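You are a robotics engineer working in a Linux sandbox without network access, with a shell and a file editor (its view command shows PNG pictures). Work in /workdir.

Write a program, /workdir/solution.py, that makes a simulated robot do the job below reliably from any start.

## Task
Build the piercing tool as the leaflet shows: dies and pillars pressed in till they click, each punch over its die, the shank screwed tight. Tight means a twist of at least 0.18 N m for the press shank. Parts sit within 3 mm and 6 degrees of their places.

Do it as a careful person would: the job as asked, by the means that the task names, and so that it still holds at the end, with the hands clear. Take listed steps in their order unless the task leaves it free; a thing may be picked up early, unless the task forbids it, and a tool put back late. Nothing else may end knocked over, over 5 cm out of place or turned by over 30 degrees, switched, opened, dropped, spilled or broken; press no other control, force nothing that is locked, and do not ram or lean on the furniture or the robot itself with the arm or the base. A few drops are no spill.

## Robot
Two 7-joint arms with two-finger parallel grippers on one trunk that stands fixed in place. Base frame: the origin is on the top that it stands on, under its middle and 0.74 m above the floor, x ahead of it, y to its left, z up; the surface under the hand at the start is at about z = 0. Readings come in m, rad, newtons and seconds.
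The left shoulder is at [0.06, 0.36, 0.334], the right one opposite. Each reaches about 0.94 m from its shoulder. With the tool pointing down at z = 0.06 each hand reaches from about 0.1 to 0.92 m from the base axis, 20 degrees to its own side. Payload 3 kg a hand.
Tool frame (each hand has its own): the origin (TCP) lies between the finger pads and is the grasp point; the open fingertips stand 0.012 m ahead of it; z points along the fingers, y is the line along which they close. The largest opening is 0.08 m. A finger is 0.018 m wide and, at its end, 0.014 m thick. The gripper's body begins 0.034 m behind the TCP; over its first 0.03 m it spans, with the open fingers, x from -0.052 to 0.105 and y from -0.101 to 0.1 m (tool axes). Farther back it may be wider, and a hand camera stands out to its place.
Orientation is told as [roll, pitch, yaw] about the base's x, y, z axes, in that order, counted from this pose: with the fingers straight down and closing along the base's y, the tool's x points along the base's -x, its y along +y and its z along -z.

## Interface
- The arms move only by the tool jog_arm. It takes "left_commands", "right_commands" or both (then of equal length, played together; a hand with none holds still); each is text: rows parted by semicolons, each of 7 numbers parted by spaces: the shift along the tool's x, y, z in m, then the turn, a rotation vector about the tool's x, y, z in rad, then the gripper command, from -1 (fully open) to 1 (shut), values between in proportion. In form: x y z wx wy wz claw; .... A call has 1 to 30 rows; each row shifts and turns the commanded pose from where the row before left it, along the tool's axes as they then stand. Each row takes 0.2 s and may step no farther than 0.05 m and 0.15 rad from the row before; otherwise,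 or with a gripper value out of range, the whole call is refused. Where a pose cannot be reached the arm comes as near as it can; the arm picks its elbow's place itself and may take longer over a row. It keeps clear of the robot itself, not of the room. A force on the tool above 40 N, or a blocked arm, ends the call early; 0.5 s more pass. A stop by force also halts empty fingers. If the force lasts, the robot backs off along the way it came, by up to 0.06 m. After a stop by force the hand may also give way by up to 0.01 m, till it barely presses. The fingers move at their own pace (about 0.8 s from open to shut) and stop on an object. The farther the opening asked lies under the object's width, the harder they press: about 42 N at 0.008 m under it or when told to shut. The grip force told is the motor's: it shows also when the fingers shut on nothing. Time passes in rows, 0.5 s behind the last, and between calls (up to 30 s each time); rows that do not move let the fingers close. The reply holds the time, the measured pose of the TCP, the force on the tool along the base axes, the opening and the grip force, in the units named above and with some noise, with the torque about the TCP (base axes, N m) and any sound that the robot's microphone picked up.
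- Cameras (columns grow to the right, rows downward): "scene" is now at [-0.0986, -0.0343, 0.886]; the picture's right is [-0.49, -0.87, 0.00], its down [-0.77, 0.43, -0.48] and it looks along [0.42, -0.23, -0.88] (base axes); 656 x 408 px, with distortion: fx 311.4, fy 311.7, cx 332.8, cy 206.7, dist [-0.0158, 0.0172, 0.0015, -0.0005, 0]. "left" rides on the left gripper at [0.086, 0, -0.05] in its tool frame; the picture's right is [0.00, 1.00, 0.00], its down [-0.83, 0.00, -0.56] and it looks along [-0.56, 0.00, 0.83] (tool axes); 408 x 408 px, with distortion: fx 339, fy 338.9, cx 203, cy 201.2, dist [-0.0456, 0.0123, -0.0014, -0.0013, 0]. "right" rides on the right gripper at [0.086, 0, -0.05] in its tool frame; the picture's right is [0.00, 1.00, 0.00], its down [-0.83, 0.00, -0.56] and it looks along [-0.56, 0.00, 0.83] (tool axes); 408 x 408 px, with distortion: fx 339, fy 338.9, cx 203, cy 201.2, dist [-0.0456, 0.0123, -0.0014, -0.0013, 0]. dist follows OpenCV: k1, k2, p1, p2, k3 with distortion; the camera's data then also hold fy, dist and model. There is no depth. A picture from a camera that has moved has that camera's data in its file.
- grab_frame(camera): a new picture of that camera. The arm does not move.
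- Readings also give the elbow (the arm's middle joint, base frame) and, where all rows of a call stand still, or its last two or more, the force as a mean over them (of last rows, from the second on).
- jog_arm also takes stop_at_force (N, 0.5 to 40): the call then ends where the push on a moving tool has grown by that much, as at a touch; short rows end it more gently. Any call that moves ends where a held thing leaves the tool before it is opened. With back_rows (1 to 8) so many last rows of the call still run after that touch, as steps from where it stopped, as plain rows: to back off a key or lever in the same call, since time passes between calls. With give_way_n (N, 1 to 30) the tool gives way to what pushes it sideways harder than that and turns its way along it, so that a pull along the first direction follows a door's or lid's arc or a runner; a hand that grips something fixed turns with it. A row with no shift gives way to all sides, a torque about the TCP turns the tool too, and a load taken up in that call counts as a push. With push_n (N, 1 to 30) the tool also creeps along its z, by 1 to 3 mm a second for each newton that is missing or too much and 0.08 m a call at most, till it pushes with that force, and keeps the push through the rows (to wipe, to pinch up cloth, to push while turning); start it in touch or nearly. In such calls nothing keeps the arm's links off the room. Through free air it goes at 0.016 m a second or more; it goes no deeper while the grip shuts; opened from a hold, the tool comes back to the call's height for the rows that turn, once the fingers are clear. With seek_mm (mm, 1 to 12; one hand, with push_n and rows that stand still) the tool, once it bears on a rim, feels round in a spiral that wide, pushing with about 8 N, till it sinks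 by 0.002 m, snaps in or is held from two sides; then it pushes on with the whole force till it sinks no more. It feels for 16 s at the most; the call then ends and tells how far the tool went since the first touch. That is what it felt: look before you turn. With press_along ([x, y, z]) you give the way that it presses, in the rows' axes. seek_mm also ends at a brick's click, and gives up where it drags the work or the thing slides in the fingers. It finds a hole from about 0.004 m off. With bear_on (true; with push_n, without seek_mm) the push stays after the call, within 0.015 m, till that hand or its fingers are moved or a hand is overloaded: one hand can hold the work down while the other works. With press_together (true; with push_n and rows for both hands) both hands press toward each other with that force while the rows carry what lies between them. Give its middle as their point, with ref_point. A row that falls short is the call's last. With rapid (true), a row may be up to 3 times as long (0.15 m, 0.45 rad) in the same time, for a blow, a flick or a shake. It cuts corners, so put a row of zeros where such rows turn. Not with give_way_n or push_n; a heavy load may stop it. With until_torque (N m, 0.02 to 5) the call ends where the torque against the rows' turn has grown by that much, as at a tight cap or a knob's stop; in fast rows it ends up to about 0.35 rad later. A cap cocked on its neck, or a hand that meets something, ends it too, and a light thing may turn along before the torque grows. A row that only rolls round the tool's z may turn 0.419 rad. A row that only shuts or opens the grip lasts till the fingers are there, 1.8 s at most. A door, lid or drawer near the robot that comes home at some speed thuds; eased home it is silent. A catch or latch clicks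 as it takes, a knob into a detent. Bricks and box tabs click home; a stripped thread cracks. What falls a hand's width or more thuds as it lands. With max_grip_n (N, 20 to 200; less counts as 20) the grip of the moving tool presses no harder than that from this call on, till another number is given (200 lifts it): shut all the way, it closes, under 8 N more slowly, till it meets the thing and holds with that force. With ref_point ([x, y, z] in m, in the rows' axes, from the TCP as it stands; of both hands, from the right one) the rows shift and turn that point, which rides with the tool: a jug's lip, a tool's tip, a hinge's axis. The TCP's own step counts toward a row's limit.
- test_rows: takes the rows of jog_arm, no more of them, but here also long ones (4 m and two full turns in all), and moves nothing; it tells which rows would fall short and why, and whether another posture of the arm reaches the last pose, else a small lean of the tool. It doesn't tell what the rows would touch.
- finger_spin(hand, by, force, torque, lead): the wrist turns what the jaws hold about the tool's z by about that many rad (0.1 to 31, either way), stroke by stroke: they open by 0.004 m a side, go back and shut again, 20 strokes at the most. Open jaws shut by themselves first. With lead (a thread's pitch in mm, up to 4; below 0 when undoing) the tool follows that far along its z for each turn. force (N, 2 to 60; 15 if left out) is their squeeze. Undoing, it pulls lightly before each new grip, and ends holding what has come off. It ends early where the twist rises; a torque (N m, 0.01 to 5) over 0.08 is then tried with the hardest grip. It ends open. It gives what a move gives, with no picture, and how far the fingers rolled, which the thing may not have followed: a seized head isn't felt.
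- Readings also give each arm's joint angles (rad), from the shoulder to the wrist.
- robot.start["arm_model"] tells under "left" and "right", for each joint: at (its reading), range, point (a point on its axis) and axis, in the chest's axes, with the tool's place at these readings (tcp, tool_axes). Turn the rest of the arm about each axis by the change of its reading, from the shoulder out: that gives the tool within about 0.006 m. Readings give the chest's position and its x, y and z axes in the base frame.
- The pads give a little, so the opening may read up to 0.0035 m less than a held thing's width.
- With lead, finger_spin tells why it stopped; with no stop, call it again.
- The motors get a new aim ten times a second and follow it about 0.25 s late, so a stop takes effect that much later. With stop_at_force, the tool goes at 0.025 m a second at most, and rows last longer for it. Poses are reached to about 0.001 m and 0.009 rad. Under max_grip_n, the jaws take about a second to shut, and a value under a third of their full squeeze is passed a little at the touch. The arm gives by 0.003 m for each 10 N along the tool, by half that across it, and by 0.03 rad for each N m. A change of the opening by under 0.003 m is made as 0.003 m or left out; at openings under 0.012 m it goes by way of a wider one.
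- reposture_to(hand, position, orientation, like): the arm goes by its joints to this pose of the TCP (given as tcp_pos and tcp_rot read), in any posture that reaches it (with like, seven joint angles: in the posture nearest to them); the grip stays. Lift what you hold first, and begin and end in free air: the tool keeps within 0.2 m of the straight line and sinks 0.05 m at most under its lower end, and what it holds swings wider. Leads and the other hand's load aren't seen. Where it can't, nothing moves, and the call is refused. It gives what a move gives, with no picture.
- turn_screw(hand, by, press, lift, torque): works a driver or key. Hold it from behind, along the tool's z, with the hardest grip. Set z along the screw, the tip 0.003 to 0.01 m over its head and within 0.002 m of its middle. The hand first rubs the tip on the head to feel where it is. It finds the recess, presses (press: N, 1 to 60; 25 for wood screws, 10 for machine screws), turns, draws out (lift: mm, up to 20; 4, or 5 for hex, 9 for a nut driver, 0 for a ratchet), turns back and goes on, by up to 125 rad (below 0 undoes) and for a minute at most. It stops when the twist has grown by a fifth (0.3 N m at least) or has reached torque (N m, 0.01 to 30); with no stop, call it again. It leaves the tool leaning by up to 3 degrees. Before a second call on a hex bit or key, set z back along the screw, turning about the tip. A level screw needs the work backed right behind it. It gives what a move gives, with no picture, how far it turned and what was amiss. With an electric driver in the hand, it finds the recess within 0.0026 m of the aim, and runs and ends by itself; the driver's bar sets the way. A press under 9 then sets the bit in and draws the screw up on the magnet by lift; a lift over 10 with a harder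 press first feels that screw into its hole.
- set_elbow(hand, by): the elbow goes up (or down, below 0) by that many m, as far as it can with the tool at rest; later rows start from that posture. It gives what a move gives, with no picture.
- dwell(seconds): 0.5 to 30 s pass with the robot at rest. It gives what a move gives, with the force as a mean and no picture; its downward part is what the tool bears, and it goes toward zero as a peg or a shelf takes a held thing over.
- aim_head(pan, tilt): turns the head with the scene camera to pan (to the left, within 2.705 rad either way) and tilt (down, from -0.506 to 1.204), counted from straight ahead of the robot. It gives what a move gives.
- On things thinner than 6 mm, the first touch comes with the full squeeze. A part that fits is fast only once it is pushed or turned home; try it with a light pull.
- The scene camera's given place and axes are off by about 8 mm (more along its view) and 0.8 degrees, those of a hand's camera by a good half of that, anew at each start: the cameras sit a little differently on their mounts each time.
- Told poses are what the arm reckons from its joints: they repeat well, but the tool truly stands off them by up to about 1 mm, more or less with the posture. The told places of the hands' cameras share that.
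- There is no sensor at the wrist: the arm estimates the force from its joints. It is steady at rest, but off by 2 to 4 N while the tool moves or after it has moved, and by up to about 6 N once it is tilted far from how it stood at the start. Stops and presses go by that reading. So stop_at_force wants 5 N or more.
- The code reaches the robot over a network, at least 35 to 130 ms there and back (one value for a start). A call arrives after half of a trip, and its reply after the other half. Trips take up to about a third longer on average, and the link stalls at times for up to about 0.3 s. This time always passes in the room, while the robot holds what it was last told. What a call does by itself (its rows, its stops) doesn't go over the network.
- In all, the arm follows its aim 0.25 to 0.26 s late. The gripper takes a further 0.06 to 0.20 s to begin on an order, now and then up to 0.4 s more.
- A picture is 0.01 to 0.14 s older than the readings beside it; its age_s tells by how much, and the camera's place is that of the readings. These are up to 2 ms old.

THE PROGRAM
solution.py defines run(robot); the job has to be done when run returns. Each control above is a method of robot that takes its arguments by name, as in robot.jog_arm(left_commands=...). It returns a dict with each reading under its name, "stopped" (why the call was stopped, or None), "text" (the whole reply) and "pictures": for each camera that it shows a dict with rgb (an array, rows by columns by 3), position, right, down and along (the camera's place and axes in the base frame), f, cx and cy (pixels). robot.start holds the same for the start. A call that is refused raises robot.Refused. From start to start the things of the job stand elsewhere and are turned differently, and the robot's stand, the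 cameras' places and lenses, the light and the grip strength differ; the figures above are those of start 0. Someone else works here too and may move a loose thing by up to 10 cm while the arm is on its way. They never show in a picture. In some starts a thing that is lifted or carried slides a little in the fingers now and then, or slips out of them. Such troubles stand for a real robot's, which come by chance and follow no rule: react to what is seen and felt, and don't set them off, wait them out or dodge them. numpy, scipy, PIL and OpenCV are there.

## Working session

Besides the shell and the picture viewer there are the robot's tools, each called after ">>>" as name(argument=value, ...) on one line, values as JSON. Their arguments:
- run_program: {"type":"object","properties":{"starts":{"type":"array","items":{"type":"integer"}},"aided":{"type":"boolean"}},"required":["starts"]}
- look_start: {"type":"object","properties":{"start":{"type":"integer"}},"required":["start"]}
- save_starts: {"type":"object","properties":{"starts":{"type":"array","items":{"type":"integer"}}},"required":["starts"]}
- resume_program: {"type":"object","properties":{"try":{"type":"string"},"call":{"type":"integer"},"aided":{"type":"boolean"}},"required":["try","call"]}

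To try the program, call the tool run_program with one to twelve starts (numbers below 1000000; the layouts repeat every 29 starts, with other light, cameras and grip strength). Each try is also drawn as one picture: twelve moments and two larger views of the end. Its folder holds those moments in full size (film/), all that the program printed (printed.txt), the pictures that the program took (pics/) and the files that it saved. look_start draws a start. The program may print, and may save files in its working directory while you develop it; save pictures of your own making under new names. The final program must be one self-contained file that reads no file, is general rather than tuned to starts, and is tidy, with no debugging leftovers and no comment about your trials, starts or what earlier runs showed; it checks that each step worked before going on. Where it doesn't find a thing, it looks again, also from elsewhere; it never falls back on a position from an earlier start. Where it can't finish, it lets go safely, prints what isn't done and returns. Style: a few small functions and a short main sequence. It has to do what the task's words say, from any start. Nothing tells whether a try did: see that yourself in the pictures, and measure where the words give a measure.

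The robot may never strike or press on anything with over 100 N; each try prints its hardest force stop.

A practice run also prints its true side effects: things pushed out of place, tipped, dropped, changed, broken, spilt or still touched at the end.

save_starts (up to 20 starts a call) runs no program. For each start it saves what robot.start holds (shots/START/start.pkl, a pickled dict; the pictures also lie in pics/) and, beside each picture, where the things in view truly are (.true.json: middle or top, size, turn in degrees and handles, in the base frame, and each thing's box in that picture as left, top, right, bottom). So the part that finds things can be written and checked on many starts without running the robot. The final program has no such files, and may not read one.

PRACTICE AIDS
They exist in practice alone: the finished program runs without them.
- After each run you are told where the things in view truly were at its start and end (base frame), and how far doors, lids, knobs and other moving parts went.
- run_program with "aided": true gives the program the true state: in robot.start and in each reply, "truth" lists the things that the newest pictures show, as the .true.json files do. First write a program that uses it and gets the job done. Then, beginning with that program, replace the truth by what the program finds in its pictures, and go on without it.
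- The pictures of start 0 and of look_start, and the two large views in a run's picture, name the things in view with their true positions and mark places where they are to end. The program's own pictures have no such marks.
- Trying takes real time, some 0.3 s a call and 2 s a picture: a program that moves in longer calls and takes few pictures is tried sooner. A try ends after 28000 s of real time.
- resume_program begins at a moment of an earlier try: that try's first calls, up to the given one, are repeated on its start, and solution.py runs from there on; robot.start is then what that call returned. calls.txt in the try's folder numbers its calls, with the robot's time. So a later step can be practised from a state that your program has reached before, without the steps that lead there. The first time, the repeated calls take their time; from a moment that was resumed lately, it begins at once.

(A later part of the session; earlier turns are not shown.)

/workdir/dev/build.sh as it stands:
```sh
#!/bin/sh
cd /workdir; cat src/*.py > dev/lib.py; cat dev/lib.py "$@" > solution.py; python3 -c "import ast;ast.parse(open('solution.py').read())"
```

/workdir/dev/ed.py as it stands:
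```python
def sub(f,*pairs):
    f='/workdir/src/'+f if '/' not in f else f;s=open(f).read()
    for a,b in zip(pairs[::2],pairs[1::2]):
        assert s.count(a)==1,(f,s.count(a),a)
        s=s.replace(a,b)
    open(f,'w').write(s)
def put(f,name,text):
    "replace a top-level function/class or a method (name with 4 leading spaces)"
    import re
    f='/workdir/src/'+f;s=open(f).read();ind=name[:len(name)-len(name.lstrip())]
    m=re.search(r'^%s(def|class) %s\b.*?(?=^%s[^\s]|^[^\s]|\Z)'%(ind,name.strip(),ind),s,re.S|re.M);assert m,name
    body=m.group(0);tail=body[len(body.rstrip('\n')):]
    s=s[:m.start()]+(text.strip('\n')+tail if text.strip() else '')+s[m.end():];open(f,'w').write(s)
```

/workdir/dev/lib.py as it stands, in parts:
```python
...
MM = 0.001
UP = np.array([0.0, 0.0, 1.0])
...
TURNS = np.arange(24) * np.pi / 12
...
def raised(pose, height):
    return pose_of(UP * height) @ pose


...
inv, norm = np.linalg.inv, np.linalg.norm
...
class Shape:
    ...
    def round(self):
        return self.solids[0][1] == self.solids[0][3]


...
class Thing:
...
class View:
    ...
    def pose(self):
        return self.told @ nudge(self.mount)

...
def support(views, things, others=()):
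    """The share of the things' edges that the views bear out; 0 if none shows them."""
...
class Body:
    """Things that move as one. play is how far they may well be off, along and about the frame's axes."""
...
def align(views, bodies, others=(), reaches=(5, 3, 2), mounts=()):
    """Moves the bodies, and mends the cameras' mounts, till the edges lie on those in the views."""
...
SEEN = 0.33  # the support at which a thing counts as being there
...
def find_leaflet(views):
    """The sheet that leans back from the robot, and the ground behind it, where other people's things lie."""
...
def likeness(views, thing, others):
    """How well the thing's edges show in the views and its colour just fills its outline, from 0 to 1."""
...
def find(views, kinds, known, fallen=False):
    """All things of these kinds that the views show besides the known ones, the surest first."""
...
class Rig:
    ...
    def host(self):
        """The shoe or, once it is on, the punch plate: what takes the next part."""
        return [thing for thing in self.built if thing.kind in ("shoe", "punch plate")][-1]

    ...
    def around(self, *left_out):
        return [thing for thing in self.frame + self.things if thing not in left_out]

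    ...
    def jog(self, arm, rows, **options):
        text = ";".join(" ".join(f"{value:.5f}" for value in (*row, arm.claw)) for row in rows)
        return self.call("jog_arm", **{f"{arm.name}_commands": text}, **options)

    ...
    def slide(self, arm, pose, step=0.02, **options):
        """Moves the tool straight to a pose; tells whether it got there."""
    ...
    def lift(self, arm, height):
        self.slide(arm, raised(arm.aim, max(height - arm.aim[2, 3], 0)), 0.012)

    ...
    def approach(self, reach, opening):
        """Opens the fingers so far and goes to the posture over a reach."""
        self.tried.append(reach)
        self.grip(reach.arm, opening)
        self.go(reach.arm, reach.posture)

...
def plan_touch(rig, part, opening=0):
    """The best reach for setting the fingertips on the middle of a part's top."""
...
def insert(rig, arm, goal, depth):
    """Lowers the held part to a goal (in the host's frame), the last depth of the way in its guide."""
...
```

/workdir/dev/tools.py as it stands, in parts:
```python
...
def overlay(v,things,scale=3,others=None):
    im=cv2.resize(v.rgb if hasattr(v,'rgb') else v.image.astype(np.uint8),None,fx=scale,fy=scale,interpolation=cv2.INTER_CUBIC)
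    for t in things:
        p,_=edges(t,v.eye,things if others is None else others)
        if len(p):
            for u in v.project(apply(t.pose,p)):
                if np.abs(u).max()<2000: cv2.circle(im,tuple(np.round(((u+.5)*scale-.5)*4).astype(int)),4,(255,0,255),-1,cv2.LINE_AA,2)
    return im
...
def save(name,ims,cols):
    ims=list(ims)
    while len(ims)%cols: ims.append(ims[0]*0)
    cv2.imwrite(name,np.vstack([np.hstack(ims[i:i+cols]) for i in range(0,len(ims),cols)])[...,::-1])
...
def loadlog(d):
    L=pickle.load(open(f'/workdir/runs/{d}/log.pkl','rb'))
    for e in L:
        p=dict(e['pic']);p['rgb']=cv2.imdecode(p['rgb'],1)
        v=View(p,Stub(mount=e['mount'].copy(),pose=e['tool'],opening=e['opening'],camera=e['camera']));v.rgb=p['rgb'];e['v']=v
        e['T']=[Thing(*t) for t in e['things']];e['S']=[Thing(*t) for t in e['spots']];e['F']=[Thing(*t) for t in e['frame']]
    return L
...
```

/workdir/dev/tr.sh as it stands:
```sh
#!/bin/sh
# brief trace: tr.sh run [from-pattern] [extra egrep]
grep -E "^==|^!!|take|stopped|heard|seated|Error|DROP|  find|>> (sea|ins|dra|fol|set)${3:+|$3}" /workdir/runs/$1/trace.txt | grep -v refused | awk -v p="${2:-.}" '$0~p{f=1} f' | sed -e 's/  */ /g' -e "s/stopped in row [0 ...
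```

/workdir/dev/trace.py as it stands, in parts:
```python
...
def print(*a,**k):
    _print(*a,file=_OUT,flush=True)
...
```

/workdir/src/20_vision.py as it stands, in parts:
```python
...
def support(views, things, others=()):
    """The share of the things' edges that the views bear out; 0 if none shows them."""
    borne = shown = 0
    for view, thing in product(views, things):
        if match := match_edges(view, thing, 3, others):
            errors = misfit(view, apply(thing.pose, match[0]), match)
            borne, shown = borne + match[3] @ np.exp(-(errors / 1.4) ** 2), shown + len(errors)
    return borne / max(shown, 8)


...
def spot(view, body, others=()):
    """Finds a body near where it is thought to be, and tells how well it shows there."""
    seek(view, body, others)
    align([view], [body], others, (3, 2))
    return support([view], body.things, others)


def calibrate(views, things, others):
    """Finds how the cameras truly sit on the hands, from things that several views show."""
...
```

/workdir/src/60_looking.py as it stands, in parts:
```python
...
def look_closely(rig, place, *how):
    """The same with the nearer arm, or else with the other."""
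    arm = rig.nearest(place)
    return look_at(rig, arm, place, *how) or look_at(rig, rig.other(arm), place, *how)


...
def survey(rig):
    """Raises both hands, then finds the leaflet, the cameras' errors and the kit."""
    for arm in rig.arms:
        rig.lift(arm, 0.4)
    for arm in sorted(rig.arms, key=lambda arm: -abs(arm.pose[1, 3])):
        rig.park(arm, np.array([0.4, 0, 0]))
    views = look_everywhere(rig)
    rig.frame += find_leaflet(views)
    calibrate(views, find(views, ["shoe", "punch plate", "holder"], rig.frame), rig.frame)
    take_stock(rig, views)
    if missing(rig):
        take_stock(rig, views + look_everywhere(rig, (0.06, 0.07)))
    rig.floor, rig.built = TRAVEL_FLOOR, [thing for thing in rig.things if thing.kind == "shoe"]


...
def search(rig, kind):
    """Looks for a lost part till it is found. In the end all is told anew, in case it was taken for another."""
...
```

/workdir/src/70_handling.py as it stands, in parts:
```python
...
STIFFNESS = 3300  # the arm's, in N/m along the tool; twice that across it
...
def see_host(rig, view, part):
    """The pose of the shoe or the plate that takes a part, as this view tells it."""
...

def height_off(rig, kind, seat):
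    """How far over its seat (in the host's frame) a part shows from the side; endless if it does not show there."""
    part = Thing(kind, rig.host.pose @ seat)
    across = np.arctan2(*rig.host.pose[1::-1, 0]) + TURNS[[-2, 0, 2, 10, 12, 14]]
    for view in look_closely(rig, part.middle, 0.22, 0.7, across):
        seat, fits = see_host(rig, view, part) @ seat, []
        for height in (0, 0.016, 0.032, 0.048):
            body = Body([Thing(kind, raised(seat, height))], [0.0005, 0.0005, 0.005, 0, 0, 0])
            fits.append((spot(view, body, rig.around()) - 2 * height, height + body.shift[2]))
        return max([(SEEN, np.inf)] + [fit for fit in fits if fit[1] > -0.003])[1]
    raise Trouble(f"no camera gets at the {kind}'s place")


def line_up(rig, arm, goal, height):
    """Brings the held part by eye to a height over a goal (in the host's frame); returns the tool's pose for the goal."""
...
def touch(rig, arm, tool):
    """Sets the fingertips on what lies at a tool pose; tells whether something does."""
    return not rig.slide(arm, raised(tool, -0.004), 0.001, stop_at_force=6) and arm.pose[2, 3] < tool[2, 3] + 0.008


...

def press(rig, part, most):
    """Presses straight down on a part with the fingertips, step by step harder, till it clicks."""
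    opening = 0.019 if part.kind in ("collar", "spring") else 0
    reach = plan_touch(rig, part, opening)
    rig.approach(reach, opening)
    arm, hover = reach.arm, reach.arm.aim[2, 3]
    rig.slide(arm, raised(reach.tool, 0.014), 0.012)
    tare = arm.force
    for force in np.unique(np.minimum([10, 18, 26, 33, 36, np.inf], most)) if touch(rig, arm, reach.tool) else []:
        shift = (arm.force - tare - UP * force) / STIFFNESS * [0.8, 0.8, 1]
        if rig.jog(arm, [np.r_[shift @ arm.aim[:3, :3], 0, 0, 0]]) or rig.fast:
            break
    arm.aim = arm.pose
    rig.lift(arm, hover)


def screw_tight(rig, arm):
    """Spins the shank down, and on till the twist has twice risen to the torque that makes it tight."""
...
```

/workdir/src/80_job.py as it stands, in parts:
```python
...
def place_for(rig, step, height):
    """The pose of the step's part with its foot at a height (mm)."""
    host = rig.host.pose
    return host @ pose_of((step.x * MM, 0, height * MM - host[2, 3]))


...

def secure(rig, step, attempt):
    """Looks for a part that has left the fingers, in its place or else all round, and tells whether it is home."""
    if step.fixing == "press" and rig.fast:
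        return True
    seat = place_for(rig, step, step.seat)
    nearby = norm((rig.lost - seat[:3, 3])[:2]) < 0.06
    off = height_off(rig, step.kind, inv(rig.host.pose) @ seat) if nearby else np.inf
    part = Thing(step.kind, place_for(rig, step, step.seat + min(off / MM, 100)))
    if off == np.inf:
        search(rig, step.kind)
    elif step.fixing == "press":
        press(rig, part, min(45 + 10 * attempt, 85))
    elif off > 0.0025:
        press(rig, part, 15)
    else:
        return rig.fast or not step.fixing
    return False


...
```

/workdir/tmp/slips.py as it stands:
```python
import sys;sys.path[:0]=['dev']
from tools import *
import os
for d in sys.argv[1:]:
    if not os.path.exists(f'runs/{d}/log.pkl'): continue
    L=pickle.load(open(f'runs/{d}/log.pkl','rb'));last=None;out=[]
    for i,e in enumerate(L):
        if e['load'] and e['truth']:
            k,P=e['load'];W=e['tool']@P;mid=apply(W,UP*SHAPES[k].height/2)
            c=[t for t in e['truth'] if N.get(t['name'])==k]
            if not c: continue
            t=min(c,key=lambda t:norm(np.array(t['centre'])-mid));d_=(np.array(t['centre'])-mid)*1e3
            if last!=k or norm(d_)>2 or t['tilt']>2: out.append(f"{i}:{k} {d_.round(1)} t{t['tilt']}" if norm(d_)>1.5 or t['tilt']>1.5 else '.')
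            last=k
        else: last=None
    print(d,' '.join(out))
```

```bash
cd /workdir && for s in 10 5; do echo "#### $s"; sh dev/tr.sh 024_start$s | grep -v "force'}" | cut -c1-120; done; python3 tmp/slips.py 024_start3 024_start10 024_start5
```

```text
#### 10
 find [('punch plate', 0.51, [481, -223, 0.0], 0), ('holder', 0.46, [178, -109, 0.0], 0), ('shoe', 0.45, [334, -236, 0.0
 find [('holder', 0.68, [175, -110, 0.0], 0)]
 find [('large die', 0.75, [255, 52, 0.0], 0), ('spring', 0.74, [249, -283, 0.0], 0), ('small die', 0.73, [83, 64, 0.0],
== large die -16 call 50 cpu21
 take left large die [254.7 52.5 0 ] slant 0.25 cost 1.3+1.3
 seated 0.7
 #121 jog l t215 [ 320.6 -222.2 40.6] F [-2.5 3.5 18.1] w0.0 {'heard': 'snap'}
== small die 16 call 124 cpu30
 take right small die [82.6 64.2 0 ] slant -0.50 cost 4.9+1.8
!! #159 the small die is not where it was
 >> search #161
 find [('small die', 0.65, [57, 149, 0.0], 0)]
 take right small die [ 56.6 149.2 0 ] slant 0.25 cost 3.7+1.9
 seated 0.5
 #209 jog l t368 [ 343.6 -244.9 40.8] F [-2. 0.4 25.8] w0.0 {'heard': 'snap'}
== pillar -52 call 212 cpu41
 take left pillar [161.2 -87.4 5. ] slant 0.00 cost 0.5+0.1
 seated 1.1
 #253 jog l t437 [ 296.1 -197.4 110.4] F [-4.9 5.6 28.6] w0.0 {'heard': 'snap'}
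== pillar 52 call 256 cpu46
 take left pillar [133.8 -43.3 5. ] slant 0.50 cost 1.8+1.4
 seated 1.2
 #296 jog l t499 [ 369.6 -270.9 110.4] F [-2.8 3.3 18.8] w0.0 {'heard': 'snap'}
== collar -52 call 299 cpu52
 take left collar [ 414.4 -334.5 0 ] slant 0.00 cost 0.2+0.5
 seated -0.0
== collar 52 call 329 cpu58
 take right collar [ 591.3 -322.9 0 ] slant 0.00 cost 0.4+1.8
 seated 0.2
== stripper 0 call 368 cpu65
 take right stripper [ 572.5 -467.3 0 ] slant 0.00 cost 0.6+2.4
 seated 0.4
== spring -52 call 397 cpu70
 take left spring [ 249. -283.3 0 ] slant 0.00 cost 0.7+0.7
 seated -0.6
== spring 52 call 434 cpu77
 take right spring [ 469.5 -429.4 0 ] slant 0.00 cost 0.5+1.8
 seated -0.9
== punch plate 0 call 469 cpu82
 take left punch plate [ 478.2 -219.9 0 ] slant 0.00 cost 0.4+0.4
 seated -0.0
== large punch -16 call 503 cpu88
 take left large punch [ 365.9 -353.1 0 ] slant 0.00 cost 0.1+0.3
 seated 0.1
== small punch 16 call 534 cpu91
 take left small punch [354.7 -70.3 0 ] slant 0.00 cost 0.3+0.3
 seated 0.1
== shank 0 call 565 cpu94
 take left shank [ 369.7 -138.3 0 ] slant 0.00 cost 0.9+0.1
 #590 fin l t1126 [ 332.7 -233.5 120.4] F [-0.9 -0.6 0.9] w39.6 foot [ 332.6 -233.6 99.9] {'the twist at the wrist rose 
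 #591 fin l t1138 [ 332.6 -233.7 120.3] F [0.1 0 1.1] w38.4 foot [ 332.5 -233.8 99.8] {'the twist at the wrist rose to t
 seated -0.5
#### 5
 find [('punch plate', 0.47, [214, -148, 0.0], 0), ('holder', 0.46, [477, 311, 0.0], 0), ('shoe', 0.42, [277, 277, 0.0],
 find [('holder', 0.8, [478, 311, 0.0], 0)]
 find [('shoe', 0.86, [279, 275, 0.0], 0), ('large punch', 0.84, [291, 114, 0.0], 0), ('spring', 0.83, [94, 209, 0.0], 0
== large die -16 call 50 cpu23
 take right large die [449.2 188.4 0 ] slant 0.00 cost 0.1+1.6
 seated 0.8
 #111 jog r t180 [271.6 261.8 40.3] F [-2.3 -3.7 29.5] w0.0 {'heard': 'snap'}
== small die 16 call 114 cpu31
 take right small die [264.1 395.1 0 ] slant -0.25 cost 1.6+1.2
 seated 0.8
 #155 jog r t243 [289.3 288.7 40.1] F [-2.2 -4.4 26. ] w0.0 {'heard': 'snap'}
== pillar -52 call 158 cpu36
 take right pillar [496.3 329.4 5. ] slant -0.25 cost 0.7+0.7
 seated 1.2
 #195 jog r t302 [252.1 234.4 110.2] F [-0.8 -2.5 21.6] w0.0 {'heard': 'snap'}
== pillar 52 call 198 cpu42
 take right pillar [532.5 366.7 5. ] slant -0.50 cost 1.4+1.3
 seated 0.9
 #236 jog r t359 [310.1 320. 110.1] F [-1.7 -2.5 13.5] w0.0 {'heard': 'snap'}
== collar -52 call 239 cpu47
 take right collar [186.5 44.6 0 ] slant 0.00 cost 0.6+0.5
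 seated 0.1
== collar 52 call 271 cpu54
 take right collar [407.3 59.7 0 ] slant -0.25 cost 1.3+1.1
 seated 0.3
== stripper 0 call 301 cpu60
 take right stripper [120.4 106.3 0 ] slant -0.25 cost 1.3+2.6
 seated 0.0
== spring -52 call 339 cpu65
 take right spring [276. -21.8 0 ] slant 0.00 cost 0.6+0.5
!! #354 the spring slipped out
 >> search #356
 find [('spring', 0.82, [276, -17, 0.0], 0)]
 take right spring [276.2 -17. 0 ] slant 0.00 cost 0.5+0.5
 seated -0.6
== spring 52 call 390 cpu76
 take right spring [ 94. 209.3 0 ] slant -0.25 cost 4.1+1.1
 seated -0.2
== punch plate 0 call 425 cpu80
 take right punch plate [ 209. -144.4 0 ] slant -0.50 cost 2.0+1.4
 seated -0.0
== large punch -16 call 462 cpu89
 take right large punch [290.7 114.1 0 ] slant 0.00 cost 0.1+0.5
 seated 0.0
== small punch 16 call 493 cpu92
 take left small punch [454.8 492.9 0 ] slant 0.50 cost 1.4+2.8
!! #530 the small punch slipped out
 >> search #532
 find [('small punch', 0.79, [537, 581, 4.0], 86)]
 >> inspect #535
 find [('small punch', 0.66, [536, 581, 4.0], 86)]
 take left small punch [536.5 581.5 4. ] slant -0.42 cost 1.5+4.1
 >> set_down #555
 take right small punch [280.1 80. 0 ] slant 0.00 cost 0.3+0.6
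 seated -0.3
== shank 0 call 601 cpu110
 take right shank [372.1 169.4 0 ] slant 0.00 cost 0.1+0.1
 #622 fin r t1094 [279.4 275.2 119. ] F [-1.5 0 -0.7] w38.7 foot [279.6 275.6 97.1] {'the twist at the wrist rose to the
 #623 fin r t1107 [278.8 275.2 118.8] F [-0.5 -0.1 -0.1] w38.7 foot [279.1 275.4 96.9] {'the twist at the wrist rose to 
 seated -0.8
024_start3 . . 32:small die [ 2.  -0.3  1.3] t4 . .
024_start10 . . . . . 53:collar [ 0.5 -1.7  0.2] t1 . . . . . . .
024_start5 . . 30:pillar [-1.8  0.3  0.1] t0 . . . . . 59:spring [-1.1  0.2 -1.2] t0 . . . .
```

```bash
cd /workdir && cat > tmp/h2.py <<'E'
import sys;sys.path.insert(0,'/workdir/dev')
from tools import *
L=loadlog('024_start3')
P=[t for t in L[44]['T'] if t.kind=='pillar' and t.lying]
print([(t.place*1e3).round() for t in P],[(t.kind,(t.place*1e3).round()) for t in L[44]['F']])
ims=[]
for i in (39,40,41,42,43,44):
    v=L[i]['v'];im=overlay(v,P+[t for t in L[i]['F'] if t.kind=='leaflet'],1.2,[]);ims.append(im)
    print(i,support([v],P,L[i]['F']),likeness([v],P[0],L[i]['F']))
save('tmp/o.png',ims,3)
E
python3 tmp/h2.py
```

```text
[array([443.,  87.,   8.])] [('mast foot', array([0., 0., 0.])), ('mast', array([ -7.,   0., 110.])), ('arm base', array([ 60., 360.,   0.])), ('arm base', array([  60., -360.,    0.])), ('leaflet', array([471.,  -6., 133.])), ('far side', array([1031., -409.,    0.]))]
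39 0.0 0.0
40 0.0 0.0
41 0.0 0.0
42 0.6549948167208097 0.6549948167208097
43 0.17387741000657234 0.17387741000657234
44 0.18516583148960672 0.18516583148960672
```

View /workdir/tmp/o.png

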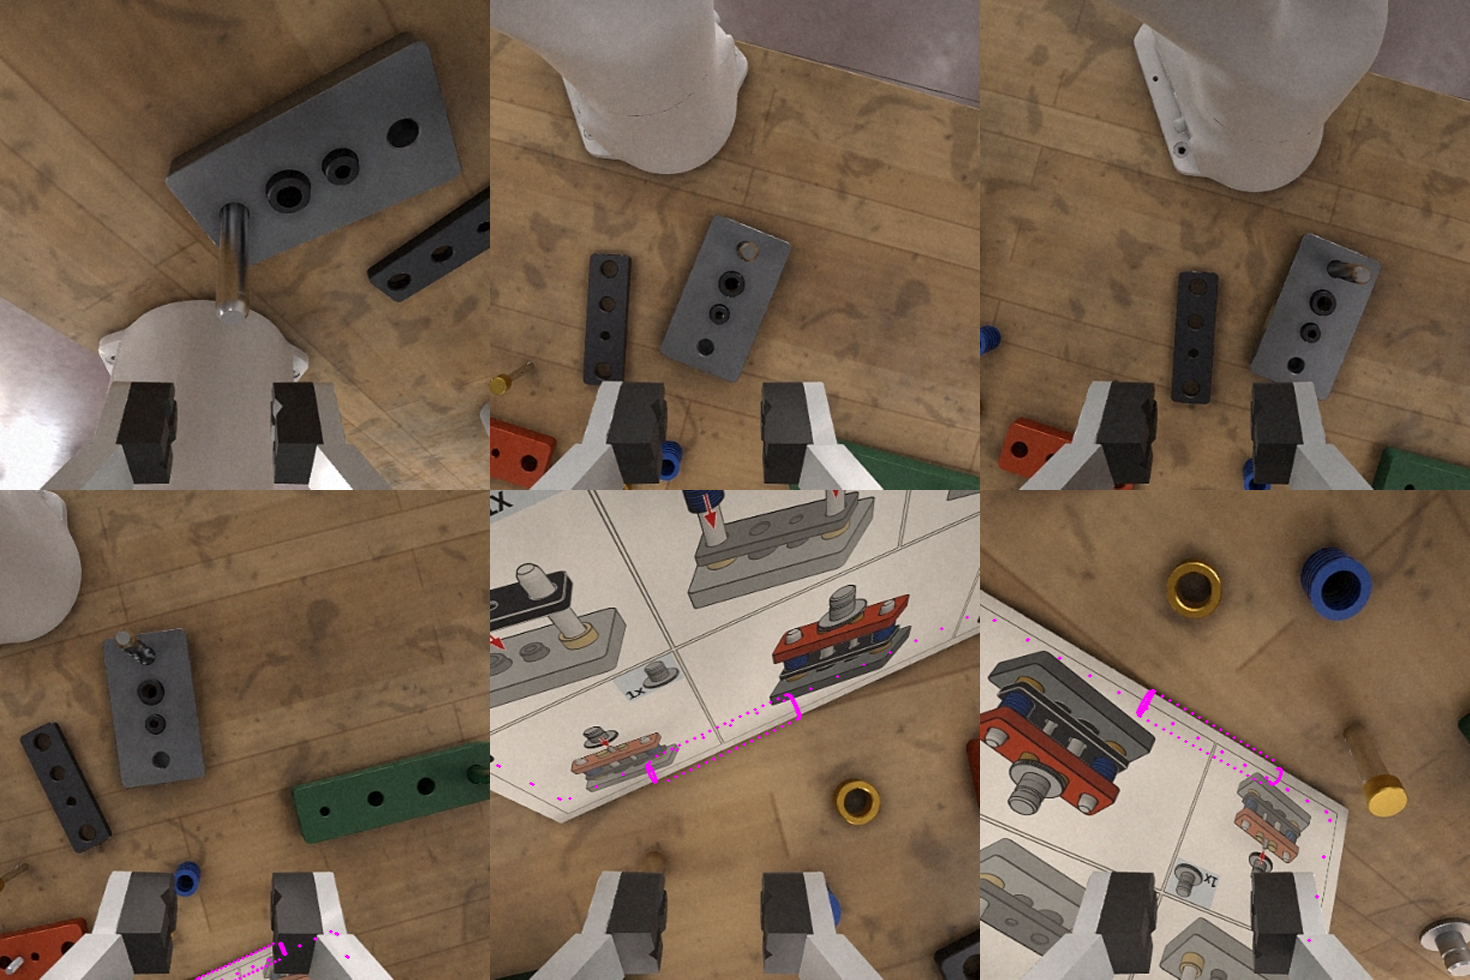

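```bash
cd /workdir && for s in 10 5; do grep -B4 "seated" runs/024_start$s/trace.txt | grep -v "^--" | awk '/spot/{k=$3; if($4!~/^[0-9]/){k=k $4; v=$5} else v=$4; s=s" "v} /seated/{print k, s, "->", $2; s=""}'; done; cat dev/test_find.py; cat > tmp/lf.py <<'E'
import sys;sys.path.insert(0,'/workdir/dev')
from tools import *
for d in ['024_start3','024_start10','024_start5','020_start6','020_start28','019_start27','018_start37']:
    L=loadlog(d);e=L[13];V=[x['v'] for x in L[:12]]
    M={x['h']:x['mount'] for x in L[12:14]}
    for x in L[:12]: x['v'].mount=next((y['mount'] for y in L[12:] if y['h']==x['h']),x['mount'])
    tr=[t for x in L[:12] for t in x['truth'] if t['name']=='piercing tool leaflet'][0]
    lf=[t for t in e['F'] if t.kind=='leaflet'][0];a=lf.pose.copy();s0=support(V,[lf])
    b=Body([lf],[.015,.015,0,0,0,.04]);align(V,[b],[],(16,10,6,3))
    print(d,tr['centre'],tr['yaw'],tr.get('tilt'),tr.get('size'),(a[:3,3]*1e3).round(),np.degrees(np.arctan2(a[1,0],a[0,0])).round(1),'%.2f'%s0,'->',(lf.place*1e3).round(),np.degrees(np.arctan2(lf.pose[1,0],lf.pose[0,0])).round(1),'%.2f'%support(V,[lf]))
    if d=='024_start3': save('tmp/o.png',[overlay(v,[lf],1,[]) for v in V],4)
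E
python3 tmp/lf.py
```

```text
largedie  0.75 0.75 0.25 0.06 -> 0.7
smalldie  0.67 0.67 0.13 0.19 -> 0.5
pillar  0.89 0.89 0.46 0.32 -> 1.1
pillar  0.64 0.75 0.43 0.32 -> 1.2
collar  0.76 0.76 0.31 0.23 -> -0.0
collar  0.56 0.69 0.33 0.19 -> 0.2
stripper  0.66 0.67 0.16 0.19 -> 0.4
spring  0.75 0.75 0.43 0.27 -> -0.6
spring  0.62 0.60 0.47 0.23 -> -0.9
punchplate  0.78 0.78 0.21 0.09 -> -0.0
largepunch  0.80 0.81 0.34 0.12 -> 0.1
smallpunch  0.79 0.79 0.30 0.08 -> 0.1
shank  0.52 0.52 0.23 0.08 -> -0.5
largedie  0.79 0.79 0.26 0.09 -> 0.8
smalldie  0.72 0.72 0.21 0.14 -> 0.8
pillar  0.75 0.49 0.49 0.31 -> 1.2
pillar  0.87 0.87 0.45 0.34 -> 0.9
collar  0.75 0.75 0.26 0.13 -> 0.1
collar  0.77 0.77 0.32 0.14 -> 0.3
stripper  0.68 0.67 0.17 0.17 -> 0.0
spring  0.65 0.70 0.49 0.29 -> -0.6
spring  0.72 0.77 0.49 0.23 -> -0.2
punchplate  0.74 0.74 0.22 0.08 -> -0.0
largepunch  0.76 0.76 0.18 0.16 -> 0.0
smallpunch  0.72 0.72 0.17 0.18 -> -0.3
shank  0.70 0.69 0.23 0.08 -> -0.8
from tools import *
def load(d):
    if d.isdigit(): V,M,tr=survey(int(d));return V,true_things(tr)
    L=loadlog(d);L=[e for e in L[:12] if not e['things']];M={'left':np.zeros(6),'right':np.zeros(6)};T={}
    for e in L:
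        e['v'].mount=M[e['h']]
        for t in true_things(e['truth'] or []): T[t.kind,*(t.place*100).round()]=t
    return [e['v'] for e in L],list(T.values())
if __name__=='__main__':
  for s in sys.argv[1:]:
    t0=time.time();V,T=load(s);F=FRAME+find_leaflet(V)
    calibrate(V,find(V,["shoe","punch plate","holder"],F),F)
    out=[];bad=[];found=find(V,KINDS,F)
    for t in found:
        d=min([norm((t.place-u.place)[:2])+(not t.shape.round and t.kind!='stripper' and t.pose[:3,0]@u.pose[:3,0]<0)*.1 for u in T if u.kind==t.kind]+[9])
        (out if d<.005 or t.kind=='holder' else bad).append('%s %.2f'%(t.kind,t.score))
    H=[t for t in found if t.kind=='holder'][:1];P=[]
    for h in H: P=[round(float(support(V,[Thing('pillar',h.pose@pose_of((x*MM,0,.005)))],F+found)),2) for x,_ in h.shape.holes]
    print(s,len(out),*out[-4:],'| BAD',*bad,'| pil',P,'%.0fs'%(time.time()-t0),flush=True)
024_start3 [0.485, -0.009, 0.133] -126.0 0 [0.42, 0.193, 0.265] [471.  -6. 133.] -125.8 0.24 -> [469.   4. 133.] -125.9 0.41
024_start10 [0.563, -0.042, 0.133] -44.0 0 [0.42, 0.193, 0.265] [549. -63. 133.] -44.3 0.49 -> [546. -60. 133.] -44.0 0.74
024_start5 [0.594, 0.035, 0.133] -139.0 0 [0.42, 0.193, 0.265] [584.  39. 133.] -138.9 0.19 -> [580.  51. 133.] -138.1 0.49
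020_start6 [0.625, -0.096, 0.133] -44.0 0 [0.42, 0.193, 0.265] [ 612. -109.  133.] -42.5 0.45 -> [ 608. -113.  133.] -43.8 0.79
020_start28 [0.522, -0.047, 0.133] -136.0 0 [0.42, 0.193, 0.265] [506. -37. 133.] -136.7 0.28 -> [507. -31. 133.] -135.2 0.43
019_start27 [0.616, -0.062, 0.133] -50.0 0 [0.42, 0.193, 0.265] [594. -71. 133.] -51.9 0.24 -> [598. -77. 133.] -50.1 0.77
018_start37 [0.56, -0.021, 0.133] -41.0 0 [0.42, 0.193, 0.265] [545. -38. 133.] -41.3 0.57 -> [544. -38. 133.] -40.9 0.73
```

View /workdir/tmp/o.png

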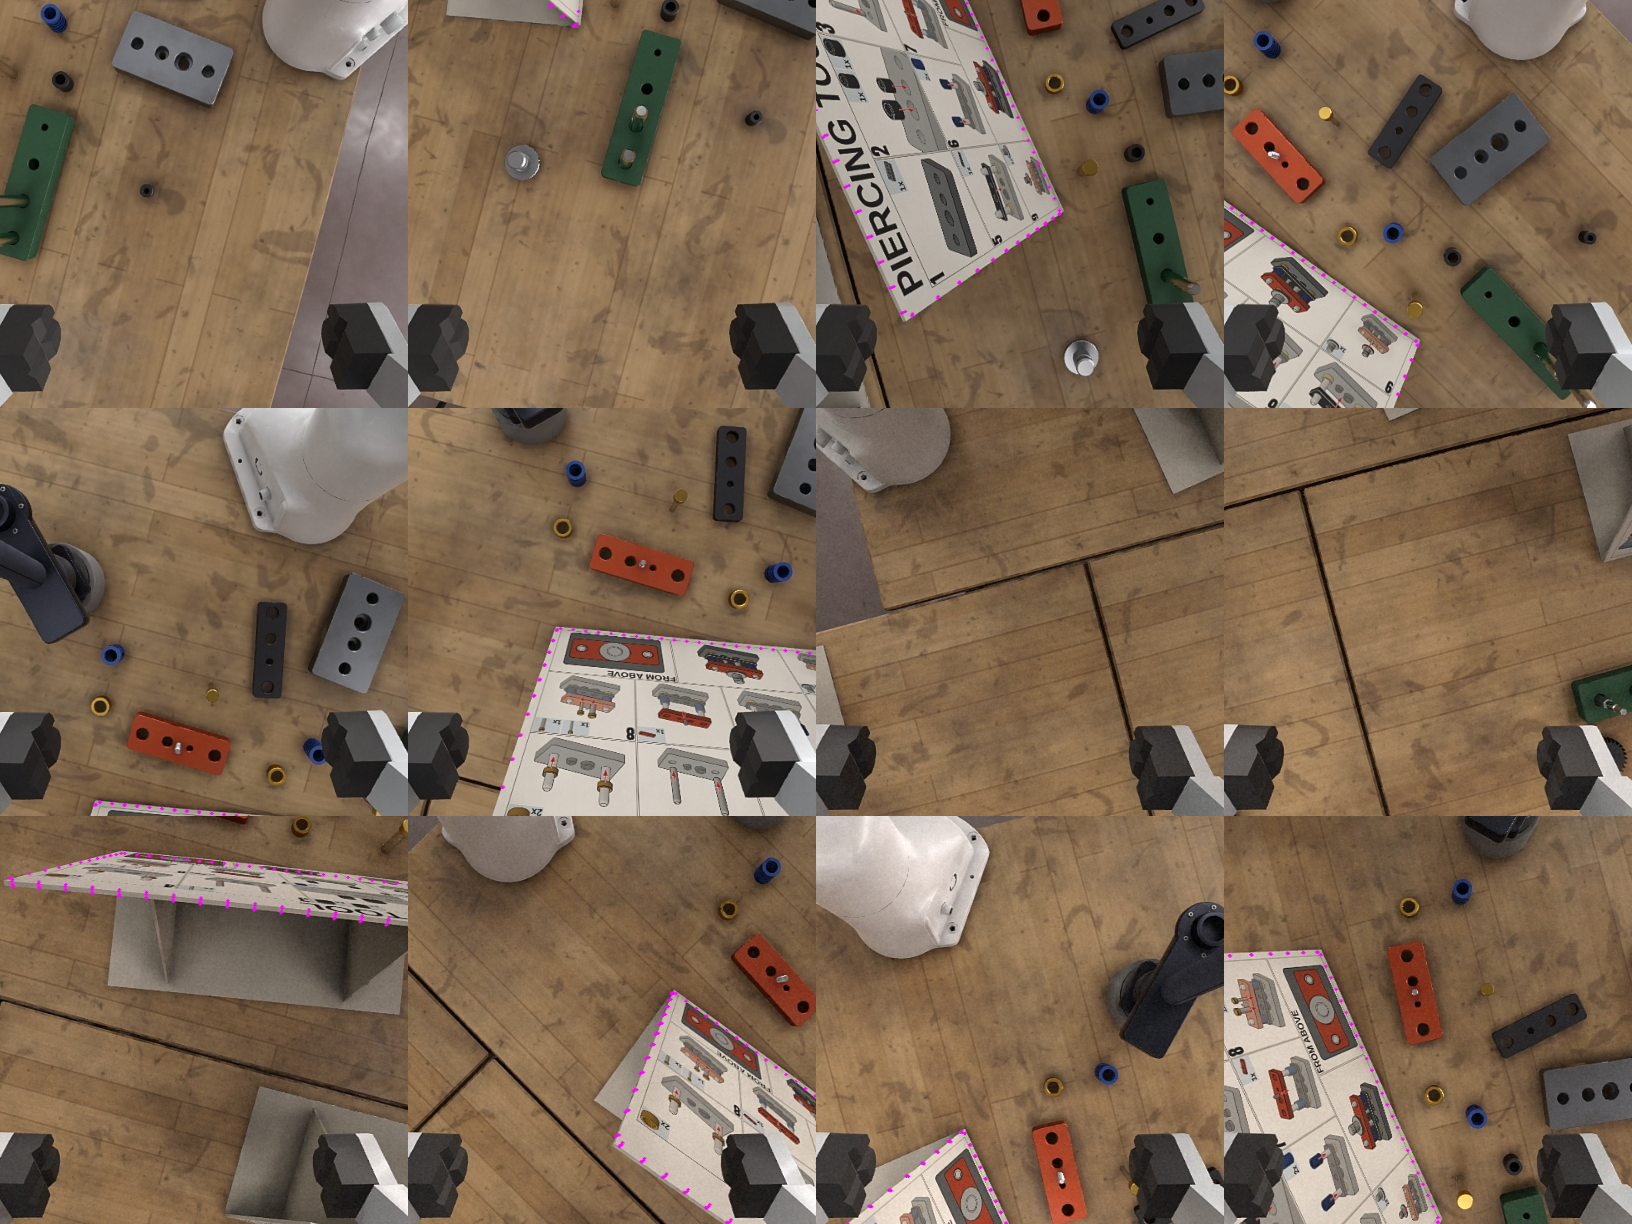

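```bash
cd /workdir/dev && python3 - <<'E'
from ed import *
sub('20_vision.py','return borne / max(shown, 8)','return borne / max(shown, 30)')
sub('60_looking.py','''    rig.frame += find_leaflet(views)
    calibrate(views, find(views, ["shoe", "punch plate", "holder"], rig.frame), rig.frame)
''','''    leaflet, far_side = find_leaflet(views)
    rig.frame += [leaflet, far_side]
    calibrate(views, find(views, ["shoe", "punch plate", "holder"], rig.frame), rig.frame)
    align(views, [Body([leaflet], [0.015, 0.015, 0, 0, 0, 0.04])], reaches=(16, 10, 6, 3))
''')
put('70_handling.py','height_off','''
def height_off(rig, kind, seat):
    """How far over its seat (in the host's frame) a part shows from the side; endless if it does not show there."""
    part = Thing(kind, rig.host.pose @ seat)
    across = np.arctan2(*rig.host.pose[1::-1, 0]) + TURNS[[-2, 0, 2, 10, 12, 14]]
    for view in (view for _ in range(3) for view in look_closely(rig, part.middle, 0.22, 0.7, across)):
        home, fits = see_host(rig, view, part) @ seat, []
        for height in (0, 0.016, 0.032, 0.048):
            body = Body([Thing(kind, raised(home, height))], [0.0005, 0.0005, 0.005, 0, 0, 0])
            fits.append((spot(view, body, rig.around()) - 2 * height, height + body.shift[2]))
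        if fits := [(seen, off) for seen, off in fits if seen > SEEN and off > -0.003]:
            return max(fits)[1]
    return np.inf
''')
put('70_handling.py','press','''
def press(rig, part, most):
    """Presses down on a part with the fingertips, step by step harder, till it clicks; tells whether it was there."""
    opening = 0.019 if part.kind in ("collar", "spring") else 0
    reach = plan_touch(rig, part, opening)
    rig.approach(reach, opening)
    arm, hover = reach.arm, reach.arm.aim[2, 3]
    rig.slide(arm, raised(reach.tool, 0.016), 0.012, stop_at_force=10)
    tare, there = arm.force, touch(rig, arm, reach.tool)
    for force in np.unique(np.minimum([10, 18, 26, 33, 36, np.inf], most)) if there else []:
        shift = (arm.force - tare - UP * force) / STIFFNESS * [0.8, 0.8, 1]
        if rig.fast or rig.jog(arm, [np.r_[shift @ arm.aim[:3, :3], 0, 0, 0]]):
            break
    arm.aim = arm.pose
    rig.lift(arm, hover)
    return there
''')
sub('70_handling.py','tool[2, 3] + 0.008','tool[2, 3] + 0.012')
put('80_job.py','secure','''
def secure(rig, step, attempt):
    """Seeks a part that has left the fingers, in its place or else all round, and tells whether it is home."""
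    seat = place_for(rig, step, step.seat)
    if norm((rig.lost - seat[:3, 3])[:2]) < 0.04:
        if step.fixing == "press":
            if rig.fast or press(rig, Thing(step.kind, seat), min(45 + 10 * attempt, 85)):
                return rig.fast
        elif (off := height_off(rig, step.kind, inv(rig.host.pose) @ seat)) < 0.0025:
            return rig.fast or not step.fixing
        elif off < np.inf:
            press(rig, Thing(step.kind, place_for(rig, step, step.seat + off / MM)), 15)
            return False
    search(rig, step.kind)
    return False
''')
E
cd /workdir; cat dev/plan_all.py; cat dev/top.py; cat tmp/plot.py | head -40
```

```text
from fake import *
from plot import truth
import os
os.chdir('/workdir')
def world(s):
    rig=Rig(Fake(s));tr=truth(s);rig.things=true_things(tr);rig.floor=TRAVEL_FLOOR
    t=[t for t in tr if 'piercing tool' in t['name']][0];P=pose_of(t['centre'][:2]+[0],rot_z(np.radians(t['yaw'])))@pose_of((0,-.022,0))
    rig.frame+=[Thing('leaflet',P@nudge([0,0,.133,1.06,0,0])),Thing('far side',P@pose_of((0,.69,0)))]
    rig.built=[t for t in rig.things if t.kind=='shoe']
    for a in rig.arms: a.joints=a.parked(np.array([.4,0,0]));a.pose=pose_of(*a.links(a.joints)[-1])
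    return rig
def tag(r,c): return '%s%.0f%s'%(r.arm.name[0],c,'/'*round(np.arccos(min(1,-r.tool[2,2]))/.25))
if __name__=='__main__':
  for s in map(int,sys.argv[1:]):
    rig=world(s);t0=time.time();out=[]
    for step in STEPS:
        parts=[t for t in rig.things if t.kind==step.kind and t not in rig.built];o=''
        seat=place_for(rig,step,step.seat)
        if not parts: o='-';part=Thing(step.kind,seat);rig.things.append(part)
        else:
          part=parts[0]
          for _ in range(4):
            c,final=plan_step(rig,step)
            if c.part is None:
                if step.kind!='stripper': o+='XXX';break
                try: r=plan_touch(rig,part);sh=plan_drag(rig,part,r)
                except Trouble as t: o+=str(t);break
                part.pose=pose_of(sh)@part.pose;o+='drag:'+tag(r,r.cost)+'>'
            else:
                part=c.part;o+=tag(c.take,c.cost);part.pose=c.goal
                if final: break
                o+='>'
        part.pose=seat;rig.built.append(part)
        if step.fixing=='press':
            try: r=plan_touch(rig,part);o+='p'+tag(r,r.cost)
            except Trouble: o+='pXXX'
        out.append(o)
    print('%2d'%s,*out,'%.0fs'%(time.time()-t0),flush=True)
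from plan_all import *
def top(rig,title=''):
    im=np.full((520,420,3),255,np.uint8);P=lambda p:np.c_[210+(rig.built[0].place[1]*.6-p[:,1])*600,440-p[:,0]*600].round().astype(np.int32)
    for t in rig.frame[:5]+rig.things:
        for s in t.shape.solids:
            if t.kind=='mast': continue
            cv2.polylines(im,[cv2.convexHull(P(apply(t.pose,np.vstack([rim(s,s[5])[0],rim(s,s[6])[0]]))))],True,(0,0,0) if t.kind!='shoe' else (255,0,0),1)
        cv2.putText(im,t.kind,tuple(P(t.place[None])[0].tolist()),0,.35,(0,0,200))
    return cv2.putText(im,title,(5,20),0,.6,(0,0,0))
if __name__=='__main__': save('/workdir/tmp/o.png',[top(world(int(s)),s) for s in sys.argv[1:]],3)
import json,pickle,glob,os,cv2,numpy as np
def truth(s):
    out={}
    for c in ('scene','left','right'):
        for t in json.load(open(f'shots/{s}/pics/000_{c}.true.json'))['things']:
            out[(t['name'],tuple(t['centre']))]=t
    return list(out.values())
col={'die shoe':(150,150,150),'black stripper plate':(0,0,0),'blue die spring':(255,0,0),'orange punch plate':(0,100,255),'stripper collar':(0,160,200),'pillar and punch holder':(0,150,0)}
if __name__=='__main__':
  ims=[]
  names={}
  for s in sorted(int(x) for x in os.listdir('shots')):
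    d=pickle.load(open(f'shots/{s}/start.pkl','rb'))
    im=np.full((300,400,3),255,np.uint8)
    P=lambda x,y:(int(200-y*280),int(270-x*280))
    for t in truth(s):
        names.setdefault((t['name'],tuple(t['size']),t['tilt'],tuple(t['foot_top_z'])),[]).append(s)
        x,y,_=t['centre'];a=np.radians(t['yaw']);R=np.array([[np.cos(a),-np.sin(a)],[np.sin(a),np.cos(a)]])
        pts=[P(*(np.array([x,y])+R@(np.array(q)*t['size'][:2])/2)) for q in((1,1),(1,-1),(-1,-1),(-1,1))]
        cv2.polylines(im,[np.array(pts)],True,col.get(t['name'],(200,0,200)),1)
    for y in(.36,-.36): cv2.circle(im,P(.06,y),25,(0,0,0),1)
    cv2.circle(im,P(0,0),3,(0,0,0),1)
    for h in('left','right'): cv2.drawMarker(im,P(*d[h+'_tcp_pos'][:2]),(0,0,255),0,8)
    cv2.putText(im,str(s),(5,20),0,.6,(0,0,0),1);cv2.rectangle(im,(0,0),(399,299),(0,0,0))
    ims.append(im)
  while len(ims)<32: ims.append(ims[0]*0)
  for k in range(2):
    cv2.imwrite(f'tmp/lay{k}.png',np.vstack([np.hstack(ims[16*k+i:16*k+i+4]) for i in range(0,16,4)]))
  for k,v in sorted(names.items()): print(k,len(v))
```

```bash
cd /workdir && sh dev/build.sh dev/trace.py && cd dev && (python3 plan_all.py 0 1 2 3 33 5 6 7 8 9 10 11 12 13 14 > ../tmp/pa1.txt & python3 plan_all.py 15 16 17 47 19 20 21 22 23 24 25 26 27 28 > ../tmp/pa2.txt; wait); cat ../tmp/pa1.txt ../tmp/pa2.txt; python3 top.py 2 6 47 19 26 25
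```

```text
 0 l2pr1 l2pl0 l1pr0 l3/pl0 r1 r2 r2 r2 l2/ l2 l1 l1 l2 16s
 1 r2/pl1 r2/pl0 l1pl1 l1pl0 r1 r1 r6 r1 l2 r1 r2/ r1 l1 11s
 2 r2pr0 r4/pr0 r3//pr0 l3/pr0 r1 - r6 r1 XXX r2 r1 - l4/>r1 21s
 3 r2/pr1 l4//pr0 r4//pr4/ l3/pr0 r4/ r3/ r8/ r4/ r8// r2 r2 r1 l6 44s
33 l3/pr1 r2/pr3/ l2pr0 l4//pl4 r2 r8// r6/ r1 r4// r2/ r1 r3// l4 22s
 5 r2pr0 r3/pr0 r2/pr0 l3/pr0 r1 r3/ r4/ r1 r6/ r4// r1 l4// r1 22s
 6 l2/pl0 l2pl0 l1pl0 r3//pl0 l1 r3/ drag:l9//>drag:l1>l2 l1 r2 l1 l1 l1 l4 27s
 7 l2pl0 l2pl0 l1pr1 l4/pl0 r1 r3/ r3 r1 l2/ l1 l6// l5// l1 20s
 8 r2/pr0 -pr1 l1pr0 l3pl0 r1 - r4/ l1 l1 l1 l1 l1 l1 11s
 9 l3/pl0 l2pl0 l1pl0 l1pl0 r2 r3 r4 r2 - r2 l2 l4// l3 21s
10 l3/pl0 r7//pl0 l1pl0 l4//pl0 l1 r2 r3 l1 r2 l1 l1 l1 l1 22s
11 r3/pr3 r4//pr3 l3//pr3 r4//pr3 r3/ r3/ r5 r3/ r6//// r3/ l6//// r7//// r4 30s
12 r3/pl0 l2pl0 l1pl0 l4//pl0 l1 r3/ r8///>l2 l2 r2 l2/ l6// l1 l12////>l1 28s
13 l4//pr2 l5//pr2 r3//pr3/ l5//pr2 r2/ r4/ r10/ r2/ r3/ r2/ r3/ r3/ l5/>r2 48s
14 r2/pr1 l3/pr0 l2pl1 l3/pr0 r2/ l5// r2 r2/ r3 r1 l2 l3 l3/>r1 27s
15 l2pl0 l3/pl0 l1pl0 l2pl0 r3/ l3/ r5/ l2/ - r2 l1 l1 l1 16s
16 r2pr1 r4/pr1 r1pr1 r1pr1 r4/ r6/ l10/ r4/ l8/// r2 r2 r2 r1 41s
17 l3pr1 l2pl0 l1pr0 l2pl0 l1 r2 l6/ r1 l1 r1 l1 l6// r1 18s
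47 l3/pl1 l2pl1 l1pr0 l1pl0 r1 r1 drag:r8//>r4 r1 r4/ r6 l1 r1 l4/>r1 27s
19 r2pr0 r2/pr0 r2/pr0 l2pr0 r2 r3 drag:r5>r3 r1 r2 l3 r1 r1 r2 21s
20 l2pl0 l2/pl0 l1pl0 l4//pl1 r3/ l4/ r5 l1 l3/ r4// l8// l2/ l4 25s
21 r2pr0 r2pr0 r1pr0 r2/pr0 l3/ l6// r8// r2 r5 r1 r2 - r1 22s
22 l3/pr0 r2/pr0 l1pr0 l3/pr0 l3/ r6 r6 r1 r3/ r3/ l2 r1 l3 26s
23 r2pl1 l3/pl1 l1pr0 l1pl0 r2 r4// r2 r1 r1 r1 l1 l2 l1 17s
24 r2pr0 l3/pr0 l1pr0 l2pr0 r2 r3/ r3 r3 l3/ r1 r1 r2/ r2 19s
25 l3/pl1 l4//pl4/ l2pl0 l10//pl6/ l3// r8/// r14///>r9 l2 l7/ r5/// l2 l4/ l3 46s
26 l3/pr0 r2pr0 r1pr0 r2/pr0 r1 r2 drag:r2>r3 r1 r1 r1 l2 l2 l4 24s
27 l2pl0 l2pl0 l1pl0 l2pl0 l1 r2 r3 l2 l2 r3/ l1 r5/// l2 24s
28 r4//pl5/ l4//pl5// l3/pl3 l5//pl6// r3/ l5// l8// r3/ l6/// l4 r4// l5// l5 39s
```

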